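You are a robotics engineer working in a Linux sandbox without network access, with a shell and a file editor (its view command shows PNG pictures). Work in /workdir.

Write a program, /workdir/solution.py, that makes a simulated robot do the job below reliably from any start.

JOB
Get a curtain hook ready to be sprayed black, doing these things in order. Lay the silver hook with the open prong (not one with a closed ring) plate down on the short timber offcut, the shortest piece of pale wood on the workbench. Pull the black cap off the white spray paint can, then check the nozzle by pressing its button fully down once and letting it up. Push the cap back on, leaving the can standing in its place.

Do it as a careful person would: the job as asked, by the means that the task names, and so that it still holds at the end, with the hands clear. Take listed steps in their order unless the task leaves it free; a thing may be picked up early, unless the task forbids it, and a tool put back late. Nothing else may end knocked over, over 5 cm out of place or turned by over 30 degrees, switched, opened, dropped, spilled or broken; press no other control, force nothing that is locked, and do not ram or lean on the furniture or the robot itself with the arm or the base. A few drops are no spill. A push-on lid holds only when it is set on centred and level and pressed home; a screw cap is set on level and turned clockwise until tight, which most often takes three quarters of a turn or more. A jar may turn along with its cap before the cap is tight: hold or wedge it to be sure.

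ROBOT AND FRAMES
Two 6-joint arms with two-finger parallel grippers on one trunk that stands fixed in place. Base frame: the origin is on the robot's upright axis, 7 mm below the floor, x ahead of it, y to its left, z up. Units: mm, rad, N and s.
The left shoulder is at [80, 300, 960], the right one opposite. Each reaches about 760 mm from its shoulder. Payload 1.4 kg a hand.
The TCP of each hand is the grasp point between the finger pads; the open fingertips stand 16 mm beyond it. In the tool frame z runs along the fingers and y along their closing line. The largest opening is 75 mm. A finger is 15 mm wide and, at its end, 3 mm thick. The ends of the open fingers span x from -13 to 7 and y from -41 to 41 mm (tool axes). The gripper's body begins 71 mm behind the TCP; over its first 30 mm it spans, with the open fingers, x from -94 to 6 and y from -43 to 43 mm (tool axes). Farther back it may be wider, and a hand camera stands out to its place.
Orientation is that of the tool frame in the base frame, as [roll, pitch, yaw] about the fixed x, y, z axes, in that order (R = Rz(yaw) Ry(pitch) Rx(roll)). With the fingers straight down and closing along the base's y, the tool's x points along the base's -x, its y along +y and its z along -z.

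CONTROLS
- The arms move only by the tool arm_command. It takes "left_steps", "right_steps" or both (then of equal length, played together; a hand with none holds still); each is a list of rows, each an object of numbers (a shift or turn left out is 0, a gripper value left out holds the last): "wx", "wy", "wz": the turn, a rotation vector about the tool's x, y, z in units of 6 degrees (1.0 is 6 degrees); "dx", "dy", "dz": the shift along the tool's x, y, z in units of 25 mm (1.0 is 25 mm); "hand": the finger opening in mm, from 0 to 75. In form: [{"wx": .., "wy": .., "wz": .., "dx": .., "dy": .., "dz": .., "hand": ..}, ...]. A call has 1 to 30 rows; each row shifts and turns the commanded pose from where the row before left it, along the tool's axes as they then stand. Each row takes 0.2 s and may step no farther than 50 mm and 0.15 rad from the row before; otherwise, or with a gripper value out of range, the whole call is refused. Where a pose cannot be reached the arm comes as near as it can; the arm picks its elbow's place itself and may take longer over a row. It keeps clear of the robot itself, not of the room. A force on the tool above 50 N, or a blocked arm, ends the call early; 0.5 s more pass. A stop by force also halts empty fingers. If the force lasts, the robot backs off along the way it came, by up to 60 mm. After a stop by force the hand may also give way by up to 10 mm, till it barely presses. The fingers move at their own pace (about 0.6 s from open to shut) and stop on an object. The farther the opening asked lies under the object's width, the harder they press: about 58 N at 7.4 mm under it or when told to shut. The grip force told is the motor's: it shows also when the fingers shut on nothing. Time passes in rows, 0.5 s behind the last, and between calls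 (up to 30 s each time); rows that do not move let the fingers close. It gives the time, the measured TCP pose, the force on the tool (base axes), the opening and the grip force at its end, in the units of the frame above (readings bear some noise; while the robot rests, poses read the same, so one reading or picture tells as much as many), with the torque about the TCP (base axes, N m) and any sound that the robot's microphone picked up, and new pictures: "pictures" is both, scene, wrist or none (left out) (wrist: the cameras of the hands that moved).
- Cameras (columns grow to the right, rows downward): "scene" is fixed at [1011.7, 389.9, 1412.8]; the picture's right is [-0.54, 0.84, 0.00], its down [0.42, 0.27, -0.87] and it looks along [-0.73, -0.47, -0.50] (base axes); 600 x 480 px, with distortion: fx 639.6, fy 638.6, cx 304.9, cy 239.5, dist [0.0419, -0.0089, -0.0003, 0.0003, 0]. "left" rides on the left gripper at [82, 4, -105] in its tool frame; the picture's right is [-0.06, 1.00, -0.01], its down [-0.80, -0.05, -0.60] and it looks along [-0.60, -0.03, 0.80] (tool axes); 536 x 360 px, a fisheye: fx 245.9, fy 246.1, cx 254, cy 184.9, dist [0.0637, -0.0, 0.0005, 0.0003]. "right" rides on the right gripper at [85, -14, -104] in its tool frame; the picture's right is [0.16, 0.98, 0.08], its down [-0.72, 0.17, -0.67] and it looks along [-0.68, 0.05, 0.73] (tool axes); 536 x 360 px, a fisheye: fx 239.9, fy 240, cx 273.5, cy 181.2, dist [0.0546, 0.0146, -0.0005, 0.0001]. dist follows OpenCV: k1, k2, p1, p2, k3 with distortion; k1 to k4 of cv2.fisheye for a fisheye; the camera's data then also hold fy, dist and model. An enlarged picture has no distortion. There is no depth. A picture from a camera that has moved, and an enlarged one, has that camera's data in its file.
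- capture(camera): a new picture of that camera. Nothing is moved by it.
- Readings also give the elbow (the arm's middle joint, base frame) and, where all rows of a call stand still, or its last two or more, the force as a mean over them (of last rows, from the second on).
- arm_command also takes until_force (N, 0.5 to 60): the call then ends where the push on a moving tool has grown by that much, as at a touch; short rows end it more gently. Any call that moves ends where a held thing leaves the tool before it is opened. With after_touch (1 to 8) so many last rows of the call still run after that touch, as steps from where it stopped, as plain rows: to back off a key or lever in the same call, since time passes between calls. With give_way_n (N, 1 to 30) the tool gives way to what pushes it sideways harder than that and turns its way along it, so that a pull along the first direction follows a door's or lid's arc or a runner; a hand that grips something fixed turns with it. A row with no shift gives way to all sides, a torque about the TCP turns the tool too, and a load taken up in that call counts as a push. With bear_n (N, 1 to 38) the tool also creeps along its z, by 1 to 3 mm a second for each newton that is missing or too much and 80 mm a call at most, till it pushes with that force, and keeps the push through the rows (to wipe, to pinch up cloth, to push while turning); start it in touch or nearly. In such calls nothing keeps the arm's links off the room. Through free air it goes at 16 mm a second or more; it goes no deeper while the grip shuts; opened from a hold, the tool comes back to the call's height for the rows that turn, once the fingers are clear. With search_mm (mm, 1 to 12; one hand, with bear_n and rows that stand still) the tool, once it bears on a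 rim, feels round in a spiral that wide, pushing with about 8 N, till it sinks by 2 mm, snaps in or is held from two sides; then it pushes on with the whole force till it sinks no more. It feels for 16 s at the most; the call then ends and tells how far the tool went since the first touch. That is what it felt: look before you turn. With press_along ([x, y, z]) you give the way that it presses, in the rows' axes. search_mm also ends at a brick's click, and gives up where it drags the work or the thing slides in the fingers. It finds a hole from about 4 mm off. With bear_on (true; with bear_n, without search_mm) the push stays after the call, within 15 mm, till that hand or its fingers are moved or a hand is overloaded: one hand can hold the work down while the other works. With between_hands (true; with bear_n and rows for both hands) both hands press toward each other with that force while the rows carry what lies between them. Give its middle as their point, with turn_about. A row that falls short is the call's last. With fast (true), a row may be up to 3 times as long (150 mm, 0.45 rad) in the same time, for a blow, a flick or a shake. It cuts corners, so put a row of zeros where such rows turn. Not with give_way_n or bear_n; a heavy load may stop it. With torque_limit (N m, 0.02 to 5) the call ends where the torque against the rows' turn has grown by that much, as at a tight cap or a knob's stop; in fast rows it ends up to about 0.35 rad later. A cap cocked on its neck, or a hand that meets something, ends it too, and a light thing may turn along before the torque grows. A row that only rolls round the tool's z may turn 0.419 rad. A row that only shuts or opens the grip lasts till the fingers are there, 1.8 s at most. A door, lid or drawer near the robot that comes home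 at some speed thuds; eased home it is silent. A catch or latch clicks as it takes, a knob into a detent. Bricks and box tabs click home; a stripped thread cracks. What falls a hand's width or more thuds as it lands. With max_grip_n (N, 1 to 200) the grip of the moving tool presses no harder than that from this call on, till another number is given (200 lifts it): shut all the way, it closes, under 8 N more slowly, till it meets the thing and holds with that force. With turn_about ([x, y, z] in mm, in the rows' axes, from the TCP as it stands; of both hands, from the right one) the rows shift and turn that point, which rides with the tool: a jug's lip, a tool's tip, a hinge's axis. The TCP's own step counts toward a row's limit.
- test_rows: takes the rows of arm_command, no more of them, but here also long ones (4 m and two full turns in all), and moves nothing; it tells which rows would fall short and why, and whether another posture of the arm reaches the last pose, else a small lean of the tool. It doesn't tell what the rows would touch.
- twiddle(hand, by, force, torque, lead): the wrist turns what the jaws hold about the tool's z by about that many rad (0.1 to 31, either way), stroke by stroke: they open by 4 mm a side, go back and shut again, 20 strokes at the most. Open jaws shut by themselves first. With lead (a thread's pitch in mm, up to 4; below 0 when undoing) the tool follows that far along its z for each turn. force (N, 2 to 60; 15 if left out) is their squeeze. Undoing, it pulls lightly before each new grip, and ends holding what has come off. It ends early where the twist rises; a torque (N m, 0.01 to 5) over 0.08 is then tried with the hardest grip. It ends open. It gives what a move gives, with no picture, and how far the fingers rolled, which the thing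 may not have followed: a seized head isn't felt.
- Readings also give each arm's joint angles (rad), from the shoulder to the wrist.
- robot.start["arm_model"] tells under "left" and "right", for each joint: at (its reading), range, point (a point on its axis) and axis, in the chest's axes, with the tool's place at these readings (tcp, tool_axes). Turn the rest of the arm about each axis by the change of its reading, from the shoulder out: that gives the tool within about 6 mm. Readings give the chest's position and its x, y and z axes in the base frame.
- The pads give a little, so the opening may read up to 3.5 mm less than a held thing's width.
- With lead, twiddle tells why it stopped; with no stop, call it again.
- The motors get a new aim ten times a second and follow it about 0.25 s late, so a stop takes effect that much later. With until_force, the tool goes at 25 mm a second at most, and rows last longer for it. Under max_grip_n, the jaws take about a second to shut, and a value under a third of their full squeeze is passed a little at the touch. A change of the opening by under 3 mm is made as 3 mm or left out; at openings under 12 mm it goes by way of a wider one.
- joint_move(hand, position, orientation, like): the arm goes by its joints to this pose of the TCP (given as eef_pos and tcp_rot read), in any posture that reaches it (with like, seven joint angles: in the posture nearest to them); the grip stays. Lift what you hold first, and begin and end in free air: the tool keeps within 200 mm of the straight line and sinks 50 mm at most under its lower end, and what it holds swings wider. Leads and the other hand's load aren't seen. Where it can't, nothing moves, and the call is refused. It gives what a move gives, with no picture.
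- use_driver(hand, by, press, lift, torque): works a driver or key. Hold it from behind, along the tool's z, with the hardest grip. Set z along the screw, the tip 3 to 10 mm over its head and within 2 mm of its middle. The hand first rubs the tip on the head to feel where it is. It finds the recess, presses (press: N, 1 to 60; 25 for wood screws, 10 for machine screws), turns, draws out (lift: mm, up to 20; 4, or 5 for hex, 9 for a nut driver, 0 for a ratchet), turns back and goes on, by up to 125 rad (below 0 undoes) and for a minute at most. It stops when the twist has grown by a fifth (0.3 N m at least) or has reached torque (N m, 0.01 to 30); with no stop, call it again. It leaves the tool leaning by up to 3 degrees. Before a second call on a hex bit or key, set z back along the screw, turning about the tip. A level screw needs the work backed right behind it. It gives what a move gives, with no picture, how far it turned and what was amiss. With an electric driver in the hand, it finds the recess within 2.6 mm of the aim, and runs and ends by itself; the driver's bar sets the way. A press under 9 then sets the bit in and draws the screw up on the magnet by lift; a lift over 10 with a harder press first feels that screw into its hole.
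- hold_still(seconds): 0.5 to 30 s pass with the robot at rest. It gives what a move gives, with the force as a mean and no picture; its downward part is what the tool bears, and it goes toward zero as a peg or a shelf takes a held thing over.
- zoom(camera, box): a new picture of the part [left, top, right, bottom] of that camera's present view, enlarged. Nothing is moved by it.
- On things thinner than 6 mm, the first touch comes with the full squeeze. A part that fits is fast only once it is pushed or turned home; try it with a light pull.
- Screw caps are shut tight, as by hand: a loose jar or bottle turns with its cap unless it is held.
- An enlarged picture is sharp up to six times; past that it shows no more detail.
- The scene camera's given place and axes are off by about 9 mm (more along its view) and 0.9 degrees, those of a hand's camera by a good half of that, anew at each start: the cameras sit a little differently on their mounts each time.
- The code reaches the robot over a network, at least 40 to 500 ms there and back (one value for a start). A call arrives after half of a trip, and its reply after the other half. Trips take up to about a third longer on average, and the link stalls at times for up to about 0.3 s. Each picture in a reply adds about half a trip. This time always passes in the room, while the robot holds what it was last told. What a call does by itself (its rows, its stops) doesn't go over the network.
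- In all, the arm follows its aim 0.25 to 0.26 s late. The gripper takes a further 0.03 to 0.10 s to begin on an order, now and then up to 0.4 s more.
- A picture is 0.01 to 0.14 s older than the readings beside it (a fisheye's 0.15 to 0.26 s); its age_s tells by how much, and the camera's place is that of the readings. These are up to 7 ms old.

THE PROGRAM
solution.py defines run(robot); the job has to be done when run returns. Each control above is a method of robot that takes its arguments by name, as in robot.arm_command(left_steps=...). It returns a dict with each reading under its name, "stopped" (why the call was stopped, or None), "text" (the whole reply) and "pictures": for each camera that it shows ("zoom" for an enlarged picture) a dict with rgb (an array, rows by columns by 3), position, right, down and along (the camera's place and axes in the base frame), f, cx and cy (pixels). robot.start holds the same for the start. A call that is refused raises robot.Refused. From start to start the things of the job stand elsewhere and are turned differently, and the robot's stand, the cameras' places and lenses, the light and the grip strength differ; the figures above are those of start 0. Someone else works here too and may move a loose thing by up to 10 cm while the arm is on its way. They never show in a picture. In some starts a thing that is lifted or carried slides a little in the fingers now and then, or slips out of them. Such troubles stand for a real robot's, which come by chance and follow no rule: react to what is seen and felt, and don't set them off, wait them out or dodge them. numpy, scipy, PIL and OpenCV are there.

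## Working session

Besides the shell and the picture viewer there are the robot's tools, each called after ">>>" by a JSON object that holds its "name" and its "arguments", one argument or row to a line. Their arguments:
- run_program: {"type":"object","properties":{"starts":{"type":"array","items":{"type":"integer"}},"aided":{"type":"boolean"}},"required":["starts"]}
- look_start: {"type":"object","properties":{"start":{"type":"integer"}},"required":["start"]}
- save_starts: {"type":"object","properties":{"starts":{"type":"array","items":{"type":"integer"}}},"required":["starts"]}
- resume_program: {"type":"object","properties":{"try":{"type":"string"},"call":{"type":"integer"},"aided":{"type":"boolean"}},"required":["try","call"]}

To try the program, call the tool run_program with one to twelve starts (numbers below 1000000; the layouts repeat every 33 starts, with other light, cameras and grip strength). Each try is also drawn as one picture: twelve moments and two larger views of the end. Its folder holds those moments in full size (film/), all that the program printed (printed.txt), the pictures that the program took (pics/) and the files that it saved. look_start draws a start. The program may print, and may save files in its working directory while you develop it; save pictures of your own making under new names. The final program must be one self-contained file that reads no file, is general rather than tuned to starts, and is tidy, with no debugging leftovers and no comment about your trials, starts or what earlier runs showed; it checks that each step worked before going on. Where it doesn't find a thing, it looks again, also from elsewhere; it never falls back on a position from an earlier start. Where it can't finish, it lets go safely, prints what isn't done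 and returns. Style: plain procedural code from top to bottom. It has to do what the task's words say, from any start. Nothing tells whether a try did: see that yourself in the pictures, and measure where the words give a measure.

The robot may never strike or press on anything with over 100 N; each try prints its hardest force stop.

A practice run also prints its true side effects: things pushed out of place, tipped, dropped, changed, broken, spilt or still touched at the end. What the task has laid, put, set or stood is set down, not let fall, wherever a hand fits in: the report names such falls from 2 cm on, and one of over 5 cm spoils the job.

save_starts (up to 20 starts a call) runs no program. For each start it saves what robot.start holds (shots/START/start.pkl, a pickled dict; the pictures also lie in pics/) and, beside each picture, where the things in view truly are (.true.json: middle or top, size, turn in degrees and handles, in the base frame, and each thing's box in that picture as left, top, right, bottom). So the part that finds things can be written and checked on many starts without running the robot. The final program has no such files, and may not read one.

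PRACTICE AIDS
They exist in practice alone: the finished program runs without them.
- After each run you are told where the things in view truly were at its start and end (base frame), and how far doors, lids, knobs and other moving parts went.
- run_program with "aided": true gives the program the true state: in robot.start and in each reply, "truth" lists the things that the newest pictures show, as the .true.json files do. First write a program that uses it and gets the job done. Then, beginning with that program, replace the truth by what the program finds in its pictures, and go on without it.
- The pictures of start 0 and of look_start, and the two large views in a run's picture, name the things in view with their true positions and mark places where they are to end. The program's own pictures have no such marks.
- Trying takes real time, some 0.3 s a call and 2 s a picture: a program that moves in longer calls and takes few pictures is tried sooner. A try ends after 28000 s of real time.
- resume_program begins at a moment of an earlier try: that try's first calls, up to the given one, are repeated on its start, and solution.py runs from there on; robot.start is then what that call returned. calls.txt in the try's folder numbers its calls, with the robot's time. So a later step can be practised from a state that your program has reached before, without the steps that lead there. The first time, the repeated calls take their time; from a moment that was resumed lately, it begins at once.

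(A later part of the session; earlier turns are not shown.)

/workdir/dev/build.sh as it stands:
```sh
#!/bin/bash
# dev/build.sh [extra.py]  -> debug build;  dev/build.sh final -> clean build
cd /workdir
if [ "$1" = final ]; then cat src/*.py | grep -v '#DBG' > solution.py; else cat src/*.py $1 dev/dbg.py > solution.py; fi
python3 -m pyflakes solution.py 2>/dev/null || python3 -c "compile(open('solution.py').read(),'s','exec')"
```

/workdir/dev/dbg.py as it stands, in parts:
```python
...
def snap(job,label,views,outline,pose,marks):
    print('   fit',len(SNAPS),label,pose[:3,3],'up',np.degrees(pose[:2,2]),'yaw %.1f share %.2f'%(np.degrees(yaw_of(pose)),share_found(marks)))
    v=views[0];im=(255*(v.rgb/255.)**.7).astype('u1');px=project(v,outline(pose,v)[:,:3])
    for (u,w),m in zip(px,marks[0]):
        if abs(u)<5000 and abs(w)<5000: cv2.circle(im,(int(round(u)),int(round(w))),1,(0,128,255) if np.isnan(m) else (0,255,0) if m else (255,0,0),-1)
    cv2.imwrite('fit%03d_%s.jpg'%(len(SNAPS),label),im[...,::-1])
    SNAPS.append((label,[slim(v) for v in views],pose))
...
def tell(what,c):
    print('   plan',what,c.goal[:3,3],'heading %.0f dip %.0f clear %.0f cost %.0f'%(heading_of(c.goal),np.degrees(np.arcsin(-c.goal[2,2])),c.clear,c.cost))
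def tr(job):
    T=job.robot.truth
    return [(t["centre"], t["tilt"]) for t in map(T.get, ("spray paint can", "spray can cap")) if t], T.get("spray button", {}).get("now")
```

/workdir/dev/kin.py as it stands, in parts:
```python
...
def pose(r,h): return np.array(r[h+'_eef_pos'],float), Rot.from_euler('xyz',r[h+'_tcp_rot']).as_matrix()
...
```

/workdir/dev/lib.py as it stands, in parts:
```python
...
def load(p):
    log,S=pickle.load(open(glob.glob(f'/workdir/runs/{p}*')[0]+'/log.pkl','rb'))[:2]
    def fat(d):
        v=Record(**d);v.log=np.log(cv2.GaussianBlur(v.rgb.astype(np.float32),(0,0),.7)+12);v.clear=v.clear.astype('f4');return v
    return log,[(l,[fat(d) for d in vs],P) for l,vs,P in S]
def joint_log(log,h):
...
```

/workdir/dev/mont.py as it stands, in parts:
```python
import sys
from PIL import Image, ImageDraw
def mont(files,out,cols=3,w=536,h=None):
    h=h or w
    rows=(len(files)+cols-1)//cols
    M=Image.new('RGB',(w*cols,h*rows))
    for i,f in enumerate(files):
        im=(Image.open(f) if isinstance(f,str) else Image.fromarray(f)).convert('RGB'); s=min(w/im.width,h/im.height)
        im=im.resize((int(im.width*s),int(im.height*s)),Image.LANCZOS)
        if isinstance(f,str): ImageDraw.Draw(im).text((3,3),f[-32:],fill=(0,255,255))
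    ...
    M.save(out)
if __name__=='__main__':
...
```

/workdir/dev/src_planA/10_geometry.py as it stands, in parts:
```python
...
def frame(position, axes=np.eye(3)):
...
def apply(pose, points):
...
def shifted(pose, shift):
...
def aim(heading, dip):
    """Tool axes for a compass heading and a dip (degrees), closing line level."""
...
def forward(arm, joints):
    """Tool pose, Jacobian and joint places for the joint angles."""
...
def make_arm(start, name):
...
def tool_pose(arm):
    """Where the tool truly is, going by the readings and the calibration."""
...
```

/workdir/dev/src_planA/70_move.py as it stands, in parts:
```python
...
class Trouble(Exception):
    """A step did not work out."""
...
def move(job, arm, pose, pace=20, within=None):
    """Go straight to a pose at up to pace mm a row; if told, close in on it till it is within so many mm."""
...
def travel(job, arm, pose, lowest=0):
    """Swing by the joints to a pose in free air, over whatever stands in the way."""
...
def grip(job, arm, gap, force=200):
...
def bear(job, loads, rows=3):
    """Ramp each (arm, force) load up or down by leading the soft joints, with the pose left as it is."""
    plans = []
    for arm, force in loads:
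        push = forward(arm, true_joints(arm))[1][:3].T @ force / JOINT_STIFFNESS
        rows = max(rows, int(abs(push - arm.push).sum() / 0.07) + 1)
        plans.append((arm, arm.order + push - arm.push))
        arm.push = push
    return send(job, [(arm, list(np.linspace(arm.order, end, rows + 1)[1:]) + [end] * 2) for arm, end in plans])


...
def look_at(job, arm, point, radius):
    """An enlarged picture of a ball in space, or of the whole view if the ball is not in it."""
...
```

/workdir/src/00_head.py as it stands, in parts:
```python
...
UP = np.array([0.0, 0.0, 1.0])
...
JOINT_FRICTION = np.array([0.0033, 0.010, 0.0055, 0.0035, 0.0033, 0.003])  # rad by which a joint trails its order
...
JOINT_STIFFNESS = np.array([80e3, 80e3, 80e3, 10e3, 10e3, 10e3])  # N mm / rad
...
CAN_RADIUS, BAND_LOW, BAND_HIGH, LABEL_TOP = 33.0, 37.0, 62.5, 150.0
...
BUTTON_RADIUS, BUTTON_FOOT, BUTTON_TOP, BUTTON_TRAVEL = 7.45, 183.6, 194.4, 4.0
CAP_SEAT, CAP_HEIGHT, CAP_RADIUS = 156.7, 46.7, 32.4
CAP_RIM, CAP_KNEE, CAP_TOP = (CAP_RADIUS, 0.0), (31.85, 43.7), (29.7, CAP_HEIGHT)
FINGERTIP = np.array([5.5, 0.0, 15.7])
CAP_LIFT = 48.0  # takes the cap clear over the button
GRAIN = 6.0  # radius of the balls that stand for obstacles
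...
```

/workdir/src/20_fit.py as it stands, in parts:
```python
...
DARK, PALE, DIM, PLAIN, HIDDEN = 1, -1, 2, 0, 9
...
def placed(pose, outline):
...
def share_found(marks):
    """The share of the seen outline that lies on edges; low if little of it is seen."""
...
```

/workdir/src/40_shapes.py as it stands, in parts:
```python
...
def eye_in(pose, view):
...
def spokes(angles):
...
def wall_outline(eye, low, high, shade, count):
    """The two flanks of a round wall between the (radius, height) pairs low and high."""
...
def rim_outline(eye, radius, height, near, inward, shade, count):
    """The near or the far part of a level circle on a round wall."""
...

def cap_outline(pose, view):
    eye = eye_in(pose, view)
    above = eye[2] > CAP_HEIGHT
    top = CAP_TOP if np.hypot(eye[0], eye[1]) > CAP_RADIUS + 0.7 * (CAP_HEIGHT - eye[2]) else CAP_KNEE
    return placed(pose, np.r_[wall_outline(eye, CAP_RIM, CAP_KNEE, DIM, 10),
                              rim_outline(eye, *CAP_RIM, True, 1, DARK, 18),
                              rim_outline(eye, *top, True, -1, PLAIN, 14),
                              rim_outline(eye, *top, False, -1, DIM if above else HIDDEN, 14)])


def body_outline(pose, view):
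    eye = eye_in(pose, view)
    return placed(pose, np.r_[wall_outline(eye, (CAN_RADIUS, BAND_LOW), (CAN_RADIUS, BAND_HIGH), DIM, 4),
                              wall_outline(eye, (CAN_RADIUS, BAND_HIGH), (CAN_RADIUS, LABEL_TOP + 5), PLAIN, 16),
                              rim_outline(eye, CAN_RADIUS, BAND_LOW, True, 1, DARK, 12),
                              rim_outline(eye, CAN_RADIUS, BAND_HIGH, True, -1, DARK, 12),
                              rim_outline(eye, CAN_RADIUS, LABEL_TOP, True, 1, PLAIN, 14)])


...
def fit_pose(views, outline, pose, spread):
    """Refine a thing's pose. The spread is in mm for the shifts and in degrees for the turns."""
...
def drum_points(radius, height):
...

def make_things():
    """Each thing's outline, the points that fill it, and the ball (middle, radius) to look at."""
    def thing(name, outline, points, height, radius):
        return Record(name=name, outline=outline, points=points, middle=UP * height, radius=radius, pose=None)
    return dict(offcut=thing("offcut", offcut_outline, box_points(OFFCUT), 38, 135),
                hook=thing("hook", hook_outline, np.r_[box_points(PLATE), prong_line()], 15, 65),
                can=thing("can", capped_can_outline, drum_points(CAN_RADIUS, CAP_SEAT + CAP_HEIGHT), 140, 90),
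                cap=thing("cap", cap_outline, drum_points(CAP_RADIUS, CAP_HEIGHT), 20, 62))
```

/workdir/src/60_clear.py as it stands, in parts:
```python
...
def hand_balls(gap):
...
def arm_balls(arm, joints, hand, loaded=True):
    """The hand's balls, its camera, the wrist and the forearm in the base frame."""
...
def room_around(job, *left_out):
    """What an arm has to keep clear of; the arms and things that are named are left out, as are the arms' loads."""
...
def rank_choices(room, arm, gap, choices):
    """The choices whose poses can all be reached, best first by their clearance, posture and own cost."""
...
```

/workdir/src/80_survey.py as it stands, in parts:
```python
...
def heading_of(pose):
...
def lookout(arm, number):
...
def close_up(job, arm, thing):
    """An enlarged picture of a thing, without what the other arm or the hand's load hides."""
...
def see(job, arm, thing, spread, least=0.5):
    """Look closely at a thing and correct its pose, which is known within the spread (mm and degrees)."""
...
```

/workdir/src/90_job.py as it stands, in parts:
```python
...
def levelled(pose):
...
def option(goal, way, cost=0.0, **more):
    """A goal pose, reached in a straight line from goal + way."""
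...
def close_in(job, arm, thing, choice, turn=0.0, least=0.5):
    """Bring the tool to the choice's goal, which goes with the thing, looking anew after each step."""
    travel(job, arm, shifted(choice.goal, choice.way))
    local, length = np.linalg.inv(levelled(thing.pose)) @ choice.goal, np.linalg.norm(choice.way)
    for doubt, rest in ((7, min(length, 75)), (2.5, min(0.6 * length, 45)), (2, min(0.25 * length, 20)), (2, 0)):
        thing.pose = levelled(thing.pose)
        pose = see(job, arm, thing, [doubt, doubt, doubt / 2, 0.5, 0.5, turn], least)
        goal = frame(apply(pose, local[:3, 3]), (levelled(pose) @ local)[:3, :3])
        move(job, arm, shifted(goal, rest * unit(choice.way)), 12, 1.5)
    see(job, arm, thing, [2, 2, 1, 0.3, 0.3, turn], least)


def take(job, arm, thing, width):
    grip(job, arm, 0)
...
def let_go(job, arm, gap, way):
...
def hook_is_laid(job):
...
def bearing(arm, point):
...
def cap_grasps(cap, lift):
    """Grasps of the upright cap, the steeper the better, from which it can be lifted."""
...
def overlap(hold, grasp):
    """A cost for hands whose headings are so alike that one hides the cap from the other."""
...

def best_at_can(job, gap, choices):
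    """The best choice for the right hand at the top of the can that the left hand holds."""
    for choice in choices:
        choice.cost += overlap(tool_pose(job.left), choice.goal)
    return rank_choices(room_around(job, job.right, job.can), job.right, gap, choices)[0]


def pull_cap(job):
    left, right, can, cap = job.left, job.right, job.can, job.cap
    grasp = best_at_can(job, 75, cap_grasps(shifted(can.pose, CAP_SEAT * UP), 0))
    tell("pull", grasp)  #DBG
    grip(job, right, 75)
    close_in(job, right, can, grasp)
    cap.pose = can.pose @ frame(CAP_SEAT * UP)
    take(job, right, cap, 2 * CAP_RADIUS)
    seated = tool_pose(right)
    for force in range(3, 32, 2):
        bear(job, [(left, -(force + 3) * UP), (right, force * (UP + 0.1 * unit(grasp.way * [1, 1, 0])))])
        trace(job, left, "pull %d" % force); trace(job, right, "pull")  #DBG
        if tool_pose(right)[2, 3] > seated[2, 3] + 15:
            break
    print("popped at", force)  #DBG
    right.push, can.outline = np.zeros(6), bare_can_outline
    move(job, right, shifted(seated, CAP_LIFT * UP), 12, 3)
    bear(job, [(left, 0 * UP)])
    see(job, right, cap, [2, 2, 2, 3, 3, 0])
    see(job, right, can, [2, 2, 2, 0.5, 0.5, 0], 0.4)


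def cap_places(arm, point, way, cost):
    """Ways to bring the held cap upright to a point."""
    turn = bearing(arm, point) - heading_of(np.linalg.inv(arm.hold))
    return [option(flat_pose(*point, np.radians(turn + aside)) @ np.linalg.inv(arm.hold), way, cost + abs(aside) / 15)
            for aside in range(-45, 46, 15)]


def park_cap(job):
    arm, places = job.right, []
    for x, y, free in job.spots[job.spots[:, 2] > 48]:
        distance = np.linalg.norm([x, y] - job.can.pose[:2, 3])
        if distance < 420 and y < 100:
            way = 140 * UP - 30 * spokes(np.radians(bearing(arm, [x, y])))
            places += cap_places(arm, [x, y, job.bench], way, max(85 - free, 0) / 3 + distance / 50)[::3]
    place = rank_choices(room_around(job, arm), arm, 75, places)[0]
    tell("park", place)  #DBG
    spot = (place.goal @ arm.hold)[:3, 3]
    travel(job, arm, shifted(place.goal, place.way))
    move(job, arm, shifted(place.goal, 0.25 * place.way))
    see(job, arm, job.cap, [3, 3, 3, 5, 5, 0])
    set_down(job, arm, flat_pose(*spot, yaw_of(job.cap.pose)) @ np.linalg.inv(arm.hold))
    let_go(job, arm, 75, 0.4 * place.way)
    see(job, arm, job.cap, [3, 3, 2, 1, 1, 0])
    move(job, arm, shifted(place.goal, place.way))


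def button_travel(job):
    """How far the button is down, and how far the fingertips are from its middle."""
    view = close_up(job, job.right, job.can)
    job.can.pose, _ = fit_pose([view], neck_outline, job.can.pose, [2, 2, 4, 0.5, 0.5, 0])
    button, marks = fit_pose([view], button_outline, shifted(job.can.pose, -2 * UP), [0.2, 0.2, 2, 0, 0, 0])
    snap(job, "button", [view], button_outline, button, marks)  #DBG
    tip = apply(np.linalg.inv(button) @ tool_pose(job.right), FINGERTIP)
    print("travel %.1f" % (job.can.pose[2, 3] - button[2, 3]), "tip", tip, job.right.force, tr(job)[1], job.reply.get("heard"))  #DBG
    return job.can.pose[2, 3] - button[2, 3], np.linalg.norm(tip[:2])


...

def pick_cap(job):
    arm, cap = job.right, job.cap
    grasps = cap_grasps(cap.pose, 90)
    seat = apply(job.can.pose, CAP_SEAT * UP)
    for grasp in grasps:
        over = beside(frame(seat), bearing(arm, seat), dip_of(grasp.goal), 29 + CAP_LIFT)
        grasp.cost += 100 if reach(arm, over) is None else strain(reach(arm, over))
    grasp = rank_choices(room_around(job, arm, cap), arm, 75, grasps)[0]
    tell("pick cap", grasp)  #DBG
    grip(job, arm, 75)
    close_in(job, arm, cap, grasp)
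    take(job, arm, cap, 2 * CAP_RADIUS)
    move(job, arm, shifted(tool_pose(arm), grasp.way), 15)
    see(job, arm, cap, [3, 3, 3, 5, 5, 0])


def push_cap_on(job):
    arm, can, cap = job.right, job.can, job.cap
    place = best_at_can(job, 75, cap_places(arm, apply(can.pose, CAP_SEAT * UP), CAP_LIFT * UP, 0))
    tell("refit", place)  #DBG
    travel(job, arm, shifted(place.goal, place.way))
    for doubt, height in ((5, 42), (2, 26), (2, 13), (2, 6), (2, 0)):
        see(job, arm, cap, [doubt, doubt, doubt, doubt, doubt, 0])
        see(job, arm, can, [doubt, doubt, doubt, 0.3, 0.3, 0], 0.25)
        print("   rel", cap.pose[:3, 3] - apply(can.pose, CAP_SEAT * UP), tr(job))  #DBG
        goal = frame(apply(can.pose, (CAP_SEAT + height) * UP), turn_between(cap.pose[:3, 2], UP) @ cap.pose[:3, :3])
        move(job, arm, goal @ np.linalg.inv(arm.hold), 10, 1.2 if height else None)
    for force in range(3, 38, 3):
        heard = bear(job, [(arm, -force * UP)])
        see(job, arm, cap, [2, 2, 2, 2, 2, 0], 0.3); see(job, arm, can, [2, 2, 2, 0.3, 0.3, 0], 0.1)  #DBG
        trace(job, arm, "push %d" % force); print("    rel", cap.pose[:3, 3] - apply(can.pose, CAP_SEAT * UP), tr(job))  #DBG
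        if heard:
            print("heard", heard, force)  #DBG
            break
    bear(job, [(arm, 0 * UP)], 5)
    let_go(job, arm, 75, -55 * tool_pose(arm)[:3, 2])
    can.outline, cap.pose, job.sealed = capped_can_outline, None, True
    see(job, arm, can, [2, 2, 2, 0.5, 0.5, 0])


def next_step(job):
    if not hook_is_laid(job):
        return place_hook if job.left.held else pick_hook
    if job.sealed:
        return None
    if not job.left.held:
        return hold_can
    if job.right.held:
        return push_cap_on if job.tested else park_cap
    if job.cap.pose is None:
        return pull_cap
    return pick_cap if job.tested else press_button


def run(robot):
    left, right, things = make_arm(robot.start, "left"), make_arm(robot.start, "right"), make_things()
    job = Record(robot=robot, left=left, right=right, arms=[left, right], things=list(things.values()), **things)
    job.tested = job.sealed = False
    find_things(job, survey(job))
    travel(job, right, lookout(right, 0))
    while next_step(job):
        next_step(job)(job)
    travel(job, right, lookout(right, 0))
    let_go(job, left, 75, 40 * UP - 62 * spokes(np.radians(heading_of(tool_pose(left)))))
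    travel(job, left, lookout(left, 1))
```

View /workdir/dev/m.png

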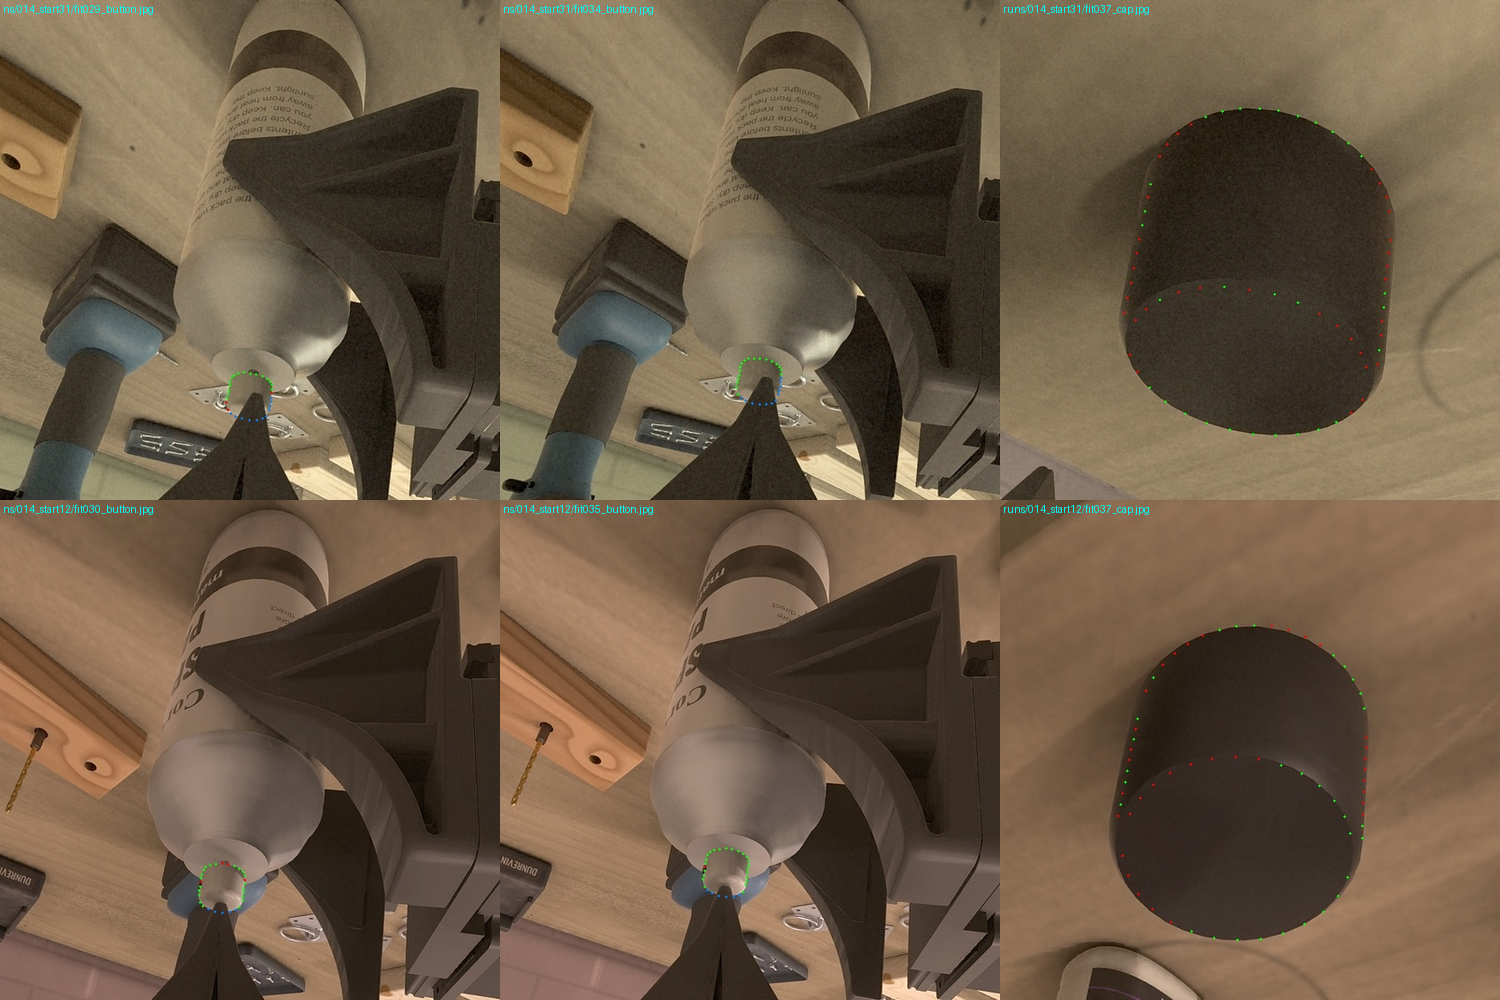

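```bash
cd /workdir && cat > dev/ed.py <<'E'
def sub(p,a,b):
    p='/workdir/src/'+p;s=open(p).read();assert a in s,(p,a);open(p,'w').write(s.replace(a,b))
def between(p,a,b,new):
    p='/workdir/src/'+p;s=open(p).read();i=s.index(a);j=s.index(b,i) if b else len(s);open(p,'w').write(s[:i]+new+s[j:])
E
cd dev && python3 - <<'E'
from ed import *
sub('00_head.py','CAP_LIFT =','CAP_SINK = 4.7  # by so much the cap looks lower where it stands on the bench\nCAP_LIFT =')
between('40_shapes.py','def cap_outline','def body_outline','''def cap_outline(pose, view, rim=CAP_RIM):
    eye = eye_in(pose, view)
    top = CAP_TOP if np.hypot(eye[0], eye[1]) > CAP_RADIUS + 0.7 * (CAP_HEIGHT - eye[2]) else CAP_KNEE
    return placed(pose, np.r_[wall_outline(eye, rim, CAP_KNEE, DIM, 10),
                              rim_outline(eye, *rim, True, 1, DARK, 18),
                              rim_outline(eye, *top, True, -1, PLAIN, 10),
                              rim_outline(eye, *top, False, -1, DIM if eye[2] > CAP_HEIGHT else HIDDEN, 14)])


def parked_cap_outline(pose, view):
    return cap_outline(pose, view, (CAP_RADIUS, CAP_SINK))


''')
sub('40_shapes.py','''def make_things():''','''def dress_can(can, capped):
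    can.capped, can.outline = capped, capped_can_outline if capped else bare_can_outline
    can.points = np.r_[drum_points(CAN_RADIUS, CAP_SEAT + (CAP_HEIGHT if capped else 10)), drum_points(12, BUTTON_TOP)]


def make_things():''')
sub('90_job.py','''    right.push, can.outline = np.zeros(6), bare_can_outline
''','''    right.push = np.zeros(6)
    dress_can(can, False)
''')
sub('90_job.py','''    can.outline, cap.pose, job.sealed = capped_can_outline, None, True
''','''    cap.pose, job.sealed = None, True
    dress_can(can, True)
''')
sub('90_job.py','[x, y, job.bench], way','[x, y, job.bench - CAP_SINK], way')
sub('90_job.py','''    see(job, arm, job.cap, [3, 3, 2, 1, 1, 0])''','''    job.cap.outline = parked_cap_outline
    see(job, arm, job.cap, [3, 3, 2, 1, 1, 0])''')
sub('90_job.py','''    take(job, arm, cap, 2 * CAP_RADIUS)
''','''    take(job, arm, cap, 2 * CAP_RADIUS)
    cap.outline = cap_outline
''')
between('90_job.py','def button_travel','def pick_cap','''def watch_button(job, doubt=2):
    """How far the button is down, and where the fingertips are from the middle of its top."""
    view = close_up(job, job.right, job.can)
    can, marks = fit_pose([view], neck_outline, job.can.pose, [doubt, doubt, doubt, doubt / 5, doubt / 5, 0])
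    button, more = fit_pose([view], button_outline, shifted(can, -2 * UP), [0.2, 0.2, 2, 0, 0, 0])
    snap(job, "neck", [view], neck_outline, can, marks); snap(job, "button", [view], button_outline, button, more)  #DBG
    if share_found(np.c_[marks, more]) < 0.35:
        raise Trouble("the button is not to be seen")
    tip = apply(np.linalg.inv(button) @ tool_pose(job.right), FINGERTIP) - BUTTON_TOP * UP
    print("travel %.1f" % (can[2, 3] - button[2, 3]), "tip", tip, job.right.force, tr(job)[1], job.reply.get("heard"))  #DBG
    return can[2, 3] - button[2, 3], tip


def touch_button(job):
    """Rest the shut fingertips lightly on the middle of the button."""
    arm, top = job.right, job.can.pose[:3, 3] + BUTTON_TOP * UP
    slants = [(aim(bearing(arm, top) + aside, dip), abs(dip - 75) / 3 + abs(aside) / 5)
              for aside in range(-30, 31, 10) for dip in range(27, 78, 3)]
    touch = best_at_can(job, 0, [option(frame(top + 8 * UP - axes @ FINGERTIP, axes), 10 * UP - 12 * axes[:, 2], cost)
                                 for axes, cost in slants])
    tell("press", touch)  #DBG
    grip(job, arm, 0)
    for _ in range(4):
        over = close_in(job, arm, job.can, touch, least=0.4)
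        move(job, arm, shifted(over, -15 * UP), 5)
        bear(job, [(arm, -3 * UP)])
        tip = watch_button(job)[1]
        if np.linalg.norm(tip[:2]) < 3.5 and abs(tip[2]) < 2:
            return over
        bear(job, [(arm, 0 * UP)])
        move(job, arm, shifted(over, touch.way), 12)
    raise Trouble("the fingertips do not settle on the button")


def press_button(job):
    arm, over = job.right, touch_button(job)
    job.tested = True
    for force in (32, 43):
        bear(job, [(arm, -force * UP)], 8)
        job.tested = watch_button(job, 6)[0] > BUTTON_TRAVEL - 0.4
        if job.tested:
            break
    bear(job, [(arm, 0 * UP)], 8)
    move(job, arm, shifted(over, 10 * UP - 20 * over[:3, 2]), 12)
    if watch_button(job)[0] > 1.5 or not job.tested:
        raise Trouble("the button did not go fully down and up")


''')
sub('90_job.py','''    see(job, arm, thing, [2, 2, 1, 0.3, 0.3, turn], least)
''','''    see(job, arm, thing, [2, 2, 1, 0.3, 0.3, turn], least)
    choice.goal = levelled(thing.pose) @ local
    return goal
''')
sub('70_move.py','rows = max(rows, int(abs(push - arm.push).sum() / 0.07) + 1)','rows = max(rows, int(abs(push - arm.push).sum() / 0.08) + 1)')
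E
cd ..; dev/build.sh
```

```text
(no output)
```

>>> {"name": "run_program", "arguments": {
  "starts": [31,7],
  "aided": true
}}

```text
start 31: the program ran to its end; ended at 281 s after 129 calls; force stops 0; side effects: spray can is still touched; spray button is still touched; picture: runs/015_start31/film.png
truly, at the start (base frame, mm): open hook middle [577.0, 197.0, 833.0], turned 150.0 degrees; timber offcut middle [540.0, 37.0, 829.0], turned 123.0 degrees; spray paint can middle [531.0, -137.0, 899.0], turned 102.0 degrees; glue bottle middle [555.0, -324.0, 897.0], turned 49.0 degrees; spray can cap middle [531.0, -137.0, 993.0], turned 102.0 degrees; pilot bit middle [684.0, -259.0, 867.0], turned -77.0 degrees; bit block middle [684.0, -259.0, 827.0], turned -77.0 degrees; long driver bit middle [694.0, -298.0, 857.0], turned -77.0 degrees; ring hook middle [734.0, 166.0, 820.0], turned -99.0 degrees; wood screw middle [657.0, -41.0, 813.0], turned -33.0 degrees; hook ring middle [756.0, 163.0, 815.0], turned to -7.0 degrees (shut -7.0, open 187.0); drill battery middle [760.0, -122.0, 839.0], turned -89.0 degrees; ring hook middle [747.0, 72.0, 820.0], turned -71.0 degrees; blue cordless drill middle [771.0, -122.0, 976.0], turned -89.0 degrees; drill battery middle [798.0, -452.0, 839.0], turned -131.0 degrees; wood screw middle [729.0, -32.0, 813.0], turned 168.0 degrees
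truly, at the end (base frame, mm): open hook middle [524.0, 65.0, 871.0], turned 123.0 degrees; timber offcut middle [540.0, 37.0, 829.0], turned 123.0 degrees; spray paint can middle [531.0, -137.0, 899.0], turned 102.0 degrees; spray button middle [531.0, -137.0, 995.0], slid to 4.0 (shut 0.0, open 4.0); wood screw middle [657.0, -41.0, 813.0], turned -33.0 degrees; glue bottle middle [555.0, -324.0, 897.0], turned 49.0 degrees; pilot bit middle [684.0, -259.0, 867.0], turned -77.0 degrees; bit block middle [684.0, -259.0, 827.0], turned -77.0 degrees; blue cordless drill middle [771.0, -122.0, 976.0], turned -89.0 degrees; long driver bit middle [694.0, -298.0, 857.0], turned -77.0 degrees; drill battery middle [760.0, -122.0, 839.0], turned -89.0 degrees; wood screw middle [729.0, -32.0, 813.0], turned 168.0 degrees; blue drill direction switch middle [785.0, -127.0, 1007.0], slid to 5.0 (shut -5.0, open 5.0); blue drill speed switch middle [778.0, -122.0, 1085.0], slid to 0.0 (shut 0.0, open 13.0); blue drill lamp switch middle [802.0, -115.0, 891.0], slid to 0.0 (shut 0.0, open 13.0); blue drill trigger middle [807.0, -122.0, 984.0], slid to -0.0 (shut 0.0, open 9.0)
truly, parts that move: hook ring turns from -7 (shut) to 187 (open) degrees: -7 at the start, -7 to -7 on the way, -7 at the end; blue drill direction switch slides from -5 (shut) to 5 (open) mm: 5 at the start, 5 to 5 on the way, 5 at the end; blue drill lamp switch slides from 0 (shut) to 13 (open) mm: 0 at the start, 0 to 0 on the way, 0 at the end; blue drill speed switch slides from 0 (shut) to 13 (open) mm: 0 at the start, 0 to 0 on the way, 0 at the end; blue drill trigger slides from 0 (shut) to 9 (open) mm: -0 at the start, -0 to -0 on the way, -0 at the end; hook ring turns from -7 (shut) to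 187 (open) degrees: -7 at the start, -7 to -7 on the way, -7 at the end; hook ring turns from -7 (shut) to 187 (open) degrees: -7 at the start, -7 to -7 on the way, -7 at the end; hook ring turns from -7 (shut) to 187 (open) degrees: -7 at the start, -7 to -7 on the way, -7 at the end
3239 1236 646
popped at 13
travel -0.1 tip [ 0.8 -0.3  0.3] [-0.4  0.4  3.5] -0.0 None
travel 1.7 tip [ -8.4  -0.2 -12.7] [ 1.2  0.9 28. ] 4.0 click
STOP  by 4.0 mm and 0.017 rad) | right joints allow a turn about the tool's z of: [2.094, 0.0] | chest position: [-0.2, 0.2, 959.9] | chest axes: [[1.0, 0.0, 0.0005], [0.0, 1.0, -0.0001], [-0.0005, 0.0001, 1.0]]
Traceback (most recent call last):
<run_path>.Trouble: an arm stopped: out of reach

cpu 33 calls 130

start 7: the program ran to its end; ended at 327 s after 144 calls; force stops 0; side effects: spray can is still touched; spray button is still touched; picture: runs/015_start7/film.png
truly, at the start (base frame, mm): open hook middle [489.0, 254.0, 829.0], turned 126.0 degrees; timber offcut middle [529.0, 53.0, 825.0], turned -156.0 degrees; spray paint can middle [650.0, -119.0, 896.0], turned -83.0 degrees; glue bottle middle [610.0, 386.0, 894.0], turned 167.0 degrees; long driver bit middle [706.0, -246.0, 854.0], turned -115.0 degrees; ring hook middle [704.0, 260.0, 817.0], turned -22.0 degrees; hook ring middle [712.0, 281.0, 812.0], turned to -7.0 degrees (shut -7.0, open 187.0); spray can cap middle [650.0, -119.0, 989.0], turned -83.0 degrees; pilot bit middle [723.0, -210.0, 864.0], turned -115.0 degrees; bit block middle [723.0, -210.0, 823.0], turned -115.0 degrees; ring hook middle [723.0, 152.0, 817.0], turned -136.0 degrees; hook ring middle [739.0, 136.0, 812.0], turned to -7.0 degrees (shut -7.0, open 187.0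); wood screw middle [705.0, 55.0, 809.0], turned 10.0 degrees; drill battery middle [809.0, -274.0, 836.0], turned -37.0 degrees; wood screw middle [774.0, 93.0, 809.0], turned 136.0 degrees; two-by-four middle [697.0, 626.0, 825.0], turned -84.0 degrees
truly, at the end (base frame, mm): open hook middle [528.0, 52.0, 867.0], turned -156.0 degrees; timber offcut middle [529.0, 53.0, 825.0], turned -156.0 degrees; spray paint can middle [649.0, -120.0, 896.0], turned -83.0 degrees; spray button middle [649.0, -120.0, 996.0], slid to -0.0 (shut 0.0, open 4.0); pilot bit middle [723.0, -210.0, 864.0], turned -115.0 degrees; bit block middle [723.0, -210.0, 823.0], turned -115.0 degrees; long driver bit middle [706.0, -246.0, 854.0], turned -115.0 degrees; blue cordless drill middle [791.0, -21.0, 973.0], turned -79.0 degrees; drill battery middle [781.0, -23.0, 836.0], turned -79.0 degrees; spray can cap middle [503.0, -200.0, 827.0], turned -99.0 degrees; blue drill direction switch middle [807.0, -23.0, 1004.0], slid to 5.0 (shut -5.0, open 5.0); blue drill speed switch middle [799.0, -20.0, 1082.0], slid to 0.0 (shut 0.0, open 13.0); blue drill trigger middle [827.0, -14.0, 981.0], slid to -0.0 (shut 0.0, open 9.0); drill battery middle [809.0, -274.0, 836.0], turned -37.0 degrees; blue drill clutch collar middle [873.0, -6.0, 1046.0], turned to 120.0 degrees (shut 0.0, open 300.0); hook ring middle [739.0, 136.0, 812.0], turned to -7.0 degrees (shut -7.0, open 187.0)
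truly, parts that move: hook ring turns from -7 (shut) to 187 (open) degrees: -7 at the start, -7 to -7 on the way, -7 at the end; hook ring turns from -7 (shut) to 187 (open) degrees: -7 at the start, -7 to -7 on the way, -7 at the end; hook ring turns from -7 (shut) to 187 (open) degrees: -7 at the start, -7 to -7 on the way, -7 at the end; blue drill speed switch slides from 0 (shut) to 13 (open) mm: 0 at the start, 0 to 0 on the way, 0 at the end; hook ring turns from -7 (shut) to 187 (open) degrees: -7 at the start, -7 to -7 on the way, -7 at the end; hook ring turns from -7 (shut) to 187 (open) degrees: -7 at the start, -7 to -7 on the way, -7 at the end; blue drill direction switch slides from -5 (shut) to 5 (open) mm: 5 at the start, 5 to 5 on the way, 5 at the end; blue drill clutch collar turns from 0 (shut) to 300 (open) degrees: 120 at the start, 120 to 120 on the way, 120 at the end
3610 1431 956
popped at 7
travel 0.0 tip [2.6 2.3 1.2] [6.9 1.1 5.5] -0.0 None
STOP 0.0] | chest axes: [[1.0, 0.0, 0.0001], [0.0, 1.0, 0.0], [-0.0001, 0.0, 1.0]] | heard: click | stops so far: 1 | stopped in row 13 (right hand): the arm was blocked; the commanded pose is now the measured one
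Traceback (most recent call last):
<run_path>.Trouble: an arm stopped: stopped in row 13 (right hand): the arm was blocked; the commanded pose is now the measured one

cpu 35 calls 145
```

```bash
cd /workdir && for s in 31 7; do grep "plan\|clear" runs/015_start$s/trace.txt | tr '\n' ';' | sed 's/  */ /g'; echo; sed -n '/plan press/,/Trace/p' runs/015_start$s/trace.txt | tail -12 | cut -c1-150 | sed 's/miss \[0. 0. 0.\] \[0. 0. 0.\]//'; done; python3 - <<'E'
import sys;sys.path.insert(0,'dev')
from lib import *
np.set_printoptions(precision=3)
for s in (31,7):
    log,S=load('015_start%d'%s);print([l for l in log[-1][2]['text'].split('\n') if 'reach' in l or 'right_' in l])
    for i,Q,q,tau in joint_log(log,'right')[-3:]: print(i,len(Q),Q[-1],q,log[i][2]['t'])
    print(Q[:,3]-joint_log(log,'right')[-2][2][3])
E
```

```text
 travel clear 26 legs 3; plan pick [553.6 212.4 840. ] heading -29 dip 70 clear 50 cost 0; travel clear 33 legs 1; plan place [503.2 88.3 877.4] heading -56 dip 69 clear 88 cost 5; travel clear 39 legs 3; plan hold [ 524.5 -126.8 921.8] heading -60 dip 5 clear 21 cost 5; travel clear 30 legs 3; plan pull [ 527.7 -133.9 997.5] heading 30 dip 60 clear 12 cost 22; travel clear 17 legs 3; plan park [ 500.1 -460.3 830.9] heading -20 dip 60 clear 35 cost 7; travel clear 16 legs 3; plan press [ 524.6 -129. 1028.6] heading 20 dip 57 clear 42 cost 6; travel clear 28 legs 3; return send(job, [(arm, list(np.linspace(arm.order, end, rows + 1)[1:]) + [end] * 2) for arm, end in plans]);
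   fit 27 can [ 528.8 -129.5  810.3] up [ 0.3 -0.2] yaw 0.0 share 0.87
#122 271.8 r move [ 525.5 -131.  1027.5] miss [ 0.7 -0.5  1.4] [ 0.1 -0.2  0.2] F [5.8 1.6 2.9] gap 0.0 36.2
   fit 28 can [ 528.5 -128.6  810.5] up [ 0.3 -0.1] yaw 0.0 share 0.86
#124 274.3 r move [ 527.1 -131.6 1020.8] miss [-0.9  0.1 -6.9] [-0.4  0.8  0.2] F [0.8 0.8 2.4] gap 0.0 36.8
   fit 29 neck [ 528.1 -129.2  809.1] up [ 0.5 -0.1] yaw 0.0 share 0.85
   fit 30 button [ 528.1 -129.2  809.2] up [ 0.5 -0.1] yaw 0.0 share 0.84
travel -0.1 tip [ 0.8 -0.3  0.3] [-0.4  0.4  3.5] -0.0 None
   fit 31 neck [ 533.9 -130.3  807.5] up [-0.  -0.3] yaw 0.0 share 0.43
   fit 32 button [ 533.9 -130.3  805.7] up [-0.  -0.3] yaw 0.0 share 0.00
travel 1.7 tip [ -8.4  -0.2 -12.7] [ 1.2  0.9 28. ] 4.0 click
STOP  by 4.0 mm and 0.017 rad) | right joints allow a turn about the tool's z of: [2.094, 0.0] | chest position: [-0.2, 0.2, 959.9] | chest axes: [[1.
Traceback (most recent call last):
#135 314.9 r move [ 633.9 -129.8 1032.5] miss [-0.   0.1  1.7] [ 0.  -0.1  0. ] F [-4.3 -0.8 -2.1] gap 0.0 37.3
   fit 26 can [ 645.4 -118.7  807.8] up [ 0.1 -0.2] yaw 0.0 share 0.92
#137 316.7 r move [ 636.1 -126.9 1027.2] miss [0.2 0.1 0.9] [ 0.1  0.1 -0.1] F [ 1.5 -0.7  1.1] gap 0.0 38.0
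   fit 27 can [ 646.  -118.1  809.1] up [ 0.1 -0.2] yaw 0.0 share 0.86
#139 318.6 r move [ 638.1 -125.2 1025.4] miss [ 0.8  0.6 -0.2] [ 0.1 -0.1 -0.1] F [-8.  -2.1 -2.6] gap 0.0 38.2
   fit 28 can [ 645.4 -118.   807.6] up [ 0.1 -0.3] yaw 0.0 share 0.86
#141 321.4 r move [ 642.  -123.5 1017.5] miss [-3.2 -1.2 -7.3] [-0.2  0.9 -0.1] F [7.3 1.6 2.4] gap 0.0 37.4
   fit 29 neck [ 645.6 -118.3  806.8] up [ 0.2 -0.3] yaw 0.0 share 0.83
   fit 30 button [ 645.6 -118.3  806.8] up [ 0.2 -0.3] yaw 0.0 share 1.00
travel 0.0 tip [2.6 2.3 1.2] [6.9 1.1 5.5] -0.0 None
STOP 0.0] | chest axes: [[1.0, 0.0, 0.0001], [0.0, 1.0, 0.0], [-0.0001, 0.0, 1.0]] | heard: click | stops so far: 1 | stopped in row 13 (right hand): 
Traceback (most recent call last):
['right_eef_pos: [524.8, -140.6, 1002.3]', 'right_tcp_rot: [-3.102, 0.541, -2.747]', 'right_contact_force: [1.8, 1.6, 33.1]', 'right_moment: [0.22, -0.18, 0.0]', 'right_finger_gap: 0.0', 'right_grip_force: 35.9', 'right_joint angles: [0.339, 0.546, 0.0, 1.086, 0.969, 1.581, -0.049]', 'right_elbow: [208.0, -248.0, 1185.9]', 'right hand out of reach, approached as far as the arm can: row 5 (row 5: the arm would meet the other arm; short by 4.0 mm and 0.017 rad)']
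125 5 [ 0.334  0.541  1.088  0.98   1.589 -0.049] [ 0.336  0.525  1.062  0.961  1.582 -0.045] 276.0
127 10 [ 0.334  0.714  1.212  1.263  1.592 -0.049] [ 0.338  0.546  1.081  0.97   1.58  -0.048] 278.9
129 10 [ 0.334  0.777  1.255  1.324  1.594 -0.05 ] [ 0.338  0.544  1.088  0.968  1.581 -0.048] 280.9
[0.3   0.308 0.315 0.323 0.331 0.338 0.346 0.354 0.354 0.354]
['right_eef_pos: [644.9, -117.5, 1016.6]', 'right_tcp_rot: [3.102, 0.993, -2.552]', 'right_contact_force: [-11.5, -1.9, -0.7]', 'right_moment: [0.31, -0.51, -0.01]', 'right_finger_gap: 0.0', 'right_grip_force: 38.1', 'right_joint angles: [0.225, 0.723, 0.0, 0.972, 0.494, 1.227, -0.209]', 'right_elbow: [250.0, -256.9, 1158.1]', 'right hand out of reach, approached as far as the arm can: row 12 (row 12: the arm would meet the other arm; short by 12.0 mm and 0.052 rad)']
141 9 [ 0.232  0.726  0.943  0.549  1.24  -0.206] [ 0.225  0.74   0.913  0.561  1.237 -0.212] 321.4
142 5 [ 0.232  0.748  0.958  0.596  1.249 -0.206] [ 0.226  0.729  0.941  0.538  1.239 -0.208] 323.1
144 14 [ 0.232  0.96   1.107  1.061  1.328 -0.205] [ 0.226  0.723  0.972  0.493  1.229 -0.208] 327.1
[0.097 0.135 0.174 0.213 0.251 0.29  0.329 0.368 0.406 0.445 0.484 0.522 0.522 0.522]
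```

```bash
cd /workdir && python3 - <<'E'
import sys;sys.path.insert(0,'dev')
from lib import *
np.set_printoptions(precision=2)
for run in ('015_start31','015_start7','014_start12','014_start31'):
    log,S=load(run);R=joint_log(log,'right');L=joint_log(log,'left')
    l,r=make_arm(log[0][2],'left'),make_arm(log[0][2],'right');r.offset=S[-1][1][0].arm.offset
    lb=arm_balls(l,L[-1][1][-1],hand_balls(65));print(run)
    for i,Q,q,tau in R:
        F=np.array(log[i][2].get('right_mean force',[0,0,0]))
        if F[2]>4.5 or log[i][2]['stopped']:
            out=[]
            for o in Q:
                rb=arm_balls(r,o,hand_balls(0));D=cdist(rb[:,:3],lb[:,:3])-rb[:,3:]-lb[:,3];a,b=np.unravel_index(D.argmin(),D.shape);out.append('%d'%D.min())
            J=forward(r,q+r.offset)[1][:3];t=(Q[-1]-q)*JOINT_STIFFNESS;w=1/(JOINT_FRICTION*JOINT_STIFFNESS+20)
            P=forward(r,q+r.offset);J=J+np.cross(P[1][3:].T,P[0][:3,:3]@FINGERTIP).T
            f=np.linalg.lstsq(J.T*w[:,None],t*w,rcond=None)[0]
            print('  ',i,' '.join(out),(a-len(rb),b-len(lb),len(rb)),'F',f)
E
```

```text
015_start31
   127 21 7 -6 -13 -15 -17 -15 -16 -16 -16 (np.int64(-105), np.int64(-33), 119) F [ -0.97  -0.82 -29.45]
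015_start7
   142 26 18 11 11 11 (np.int64(-28), np.int64(-27), 119) F [ 0.01  0.29 -3.48]
   144 -4 -16 -20 -17 -18 -18 -18 -18 -19 -18 -5 4 4 4 (np.int64(-7), np.int64(-23), 119) F [ -2.37  -1.17 -29.9 ]
014_start12
   135 39 35 30 30 30 (np.int64(-28), np.int64(-27), 119) F [-0.11 -0.01 -3.54]
   137 26 22 17 17 17 (np.int64(-68), np.int64(-59), 119) F [-0.21  0.12 -7.13]
   139 8 0 -9 -9 -9 (np.int64(-50), np.int64(-59), 119) F [ -0.05   0.29 -15.02]
   141 -9 -13 -16 -16 -16 (np.int64(-95), np.int64(-27), 119) F [  0.75   0.43 -19.96]
   143 -18 -18 -19 -19 -19 (np.int64(-95), np.int64(-25), 119) F [  0.29   0.32 -22.36]
   145 -20 -18 -19 -19 -19 (np.int64(-95), np.int64(-23), 119) F [ -0.24   0.23 -24.9 ]
014_start31
   141 28 23 19 19 19 (np.int64(-76), np.int64(-59), 119) F [ 0.31  0.23 -5.59]
   143 9 0 -8 -8 -8 (np.int64(-50), np.int64(-59), 119) F [  0.31   0.27 -13.09]
   145 -10 -11 -15 -15 -15 (np.int64(-95), np.int64(-27), 119) F [  0.54   0.42 -17.08]
   147 -17 -17 -16 -16 -16 (np.int64(-16), np.int64(-49), 119) F [  0.29   0.26 -19.89]
   149 -17 -16 -16 -16 -16 (np.int64(-100), np.int64(-39), 119) F [ -0.06   0.08 -22.78]
```

```bash
cd /workdir
cd dev && python3 - <<'E'
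from ed import *
between('90_job.py','def best_at_can','    tell("pull"','''def pull_cap(job):
    left, right, can, cap = job.left, job.right, job.can, job.cap
    grasps = cap_grasps(shifted(can.pose, CAP_SEAT * UP), 0)
    for grasp in grasps:
        grasp.cost += overlap(tool_pose(left), grasp.goal)
    grasp = rank_choices(room_around(job, right, can), right, 75, grasps)[0]
''')
sub('90_job.py','def cap_places','''def release_can(job):
    arm = job.left
    let_go(job, arm, 75, 40 * UP - 62 * spokes(np.radians(heading_of(tool_pose(arm)))))
    travel(job, arm, lookout(arm, 0))


def cap_places''')
between('90_job.py','def watch_button','def pick_cap','''def watch_button(job, can):
    """How far the button is down, and where the fingertips are from the middle of its top."""
    view = look_at(job, job.right, apply(can, job.can.middle), job.can.radius)
    can, marks = fit_pose([view], neck_outline, can, [3, 3, 3, 0.7, 0.7, 0])
    button, more = fit_pose([view], button_outline, shifted(can, -2 * UP), [0.2, 0.2, 2, 0, 0, 0])
    snap(job, "neck", [view], neck_outline, can, marks); snap(job, "button", [view], button_outline, button, more)  #DBG
    if min(share_found(marks), share_found(more)) < 0.4:
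        raise Trouble("the button is not to be seen")
    tip = apply(np.linalg.inv(button) @ tool_pose(job.right), FINGERTIP) - BUTTON_TOP * UP
    print("travel %.1f" % (can[2, 3] - button[2, 3]), "tip", tip, job.right.force, tr(job)[1], tr(job)[0][:1], job.reply.get("heard"))  #DBG
    return can[2, 3] - button[2, 3], tip


def touch_button(job):
    """Rest the shut fingertips lightly on the middle of the button."""
    arm, top = job.right, job.can.pose[:3, 3] + BUTTON_TOP * UP
    slants = [(aim(bearing(arm, top) + aside, dip), abs(dip - 75) + abs(aside) / 3)
              for aside in range(-30, 31, 15) for dip in range(27, 78, 3)]
    touches = [option(frame(top + 8 * UP - axes @ FINGERTIP, axes), -22 * axes[:, 2], cost) for axes, cost in slants]
    touch = rank_choices(room_around(job, arm, job.can), arm, 0, touches)[0]
    tell("press", touch)  #DBG
    grip(job, arm, 0)
    for _ in range(4):
        over = close_in(job, arm, job.can, touch)
        move(job, arm, shifted(over, -13 * UP), 5)
        bear(job, [(arm, -3 * UP)])
        tip = watch_button(job, job.can.pose)[1]
        if np.linalg.norm(tip[:2]) < 3 and abs(tip[2]) < 2:
            return shifted(over, 10 * UP + touch.way)
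        bear(job, [(arm, 0 * UP)])
        move(job, arm, shifted(over, touch.way), 12)
    raise Trouble("the fingertips do not settle on the button")


def press_button(job):
    arm, away = job.right, touch_button(job)
    under_hand = np.linalg.inv(tool_pose(arm)) @ shifted(job.can.pose, 3 * UP)
    job.tested = True
    for force in (31, 40):
        bear(job, [(arm, -force * UP)], 8)
        job.tested = watch_button(job, tool_pose(arm) @ under_hand)[0] > BUTTON_TRAVEL - 0.4
        if job.tested:
            break
    bear(job, [(arm, 0 * UP)], 8)
    move(job, arm, away, 12)
    if watch_button(job, job.can.pose)[0] > 1.5 or not job.tested:
        raise Trouble("the button did not go fully down and up")


''')
sub('90_job.py','''    place = best_at_can(job, 75, cap_places(arm, apply(can.pose, CAP_SEAT * UP), CAP_LIFT * UP, 0))
''','''    places = cap_places(arm, apply(can.pose, CAP_SEAT * UP), CAP_LIFT * UP, 0)
    place = rank_choices(room_around(job, arm, can), arm, 75, places)[0]
''')
between('90_job.py','def next_step','def run','''def next_step(job):
    if job.left.held is job.can:
        return pull_cap if job.can.capped else release_can
    if not hook_is_laid(job):
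        return place_hook if job.left.held else pick_hook
    if job.sealed:
        return None
    if job.right.held:
        return push_cap_on if job.tested else park_cap
    if job.can.capped:
        return hold_can
    return pick_cap if job.tested else press_button


''')
between('90_job.py','    let_go(job, left, 75, 40',None,'')
sub('90_job.py','    job.tested = job.sealed = False\n','    job.tested = job.sealed = False\n    dress_can(job.can, True)\n')
sub('70_move.py',' + [end] * 2)',')')
E
cd ..; dev/build.sh
```

```text
(no output)
```

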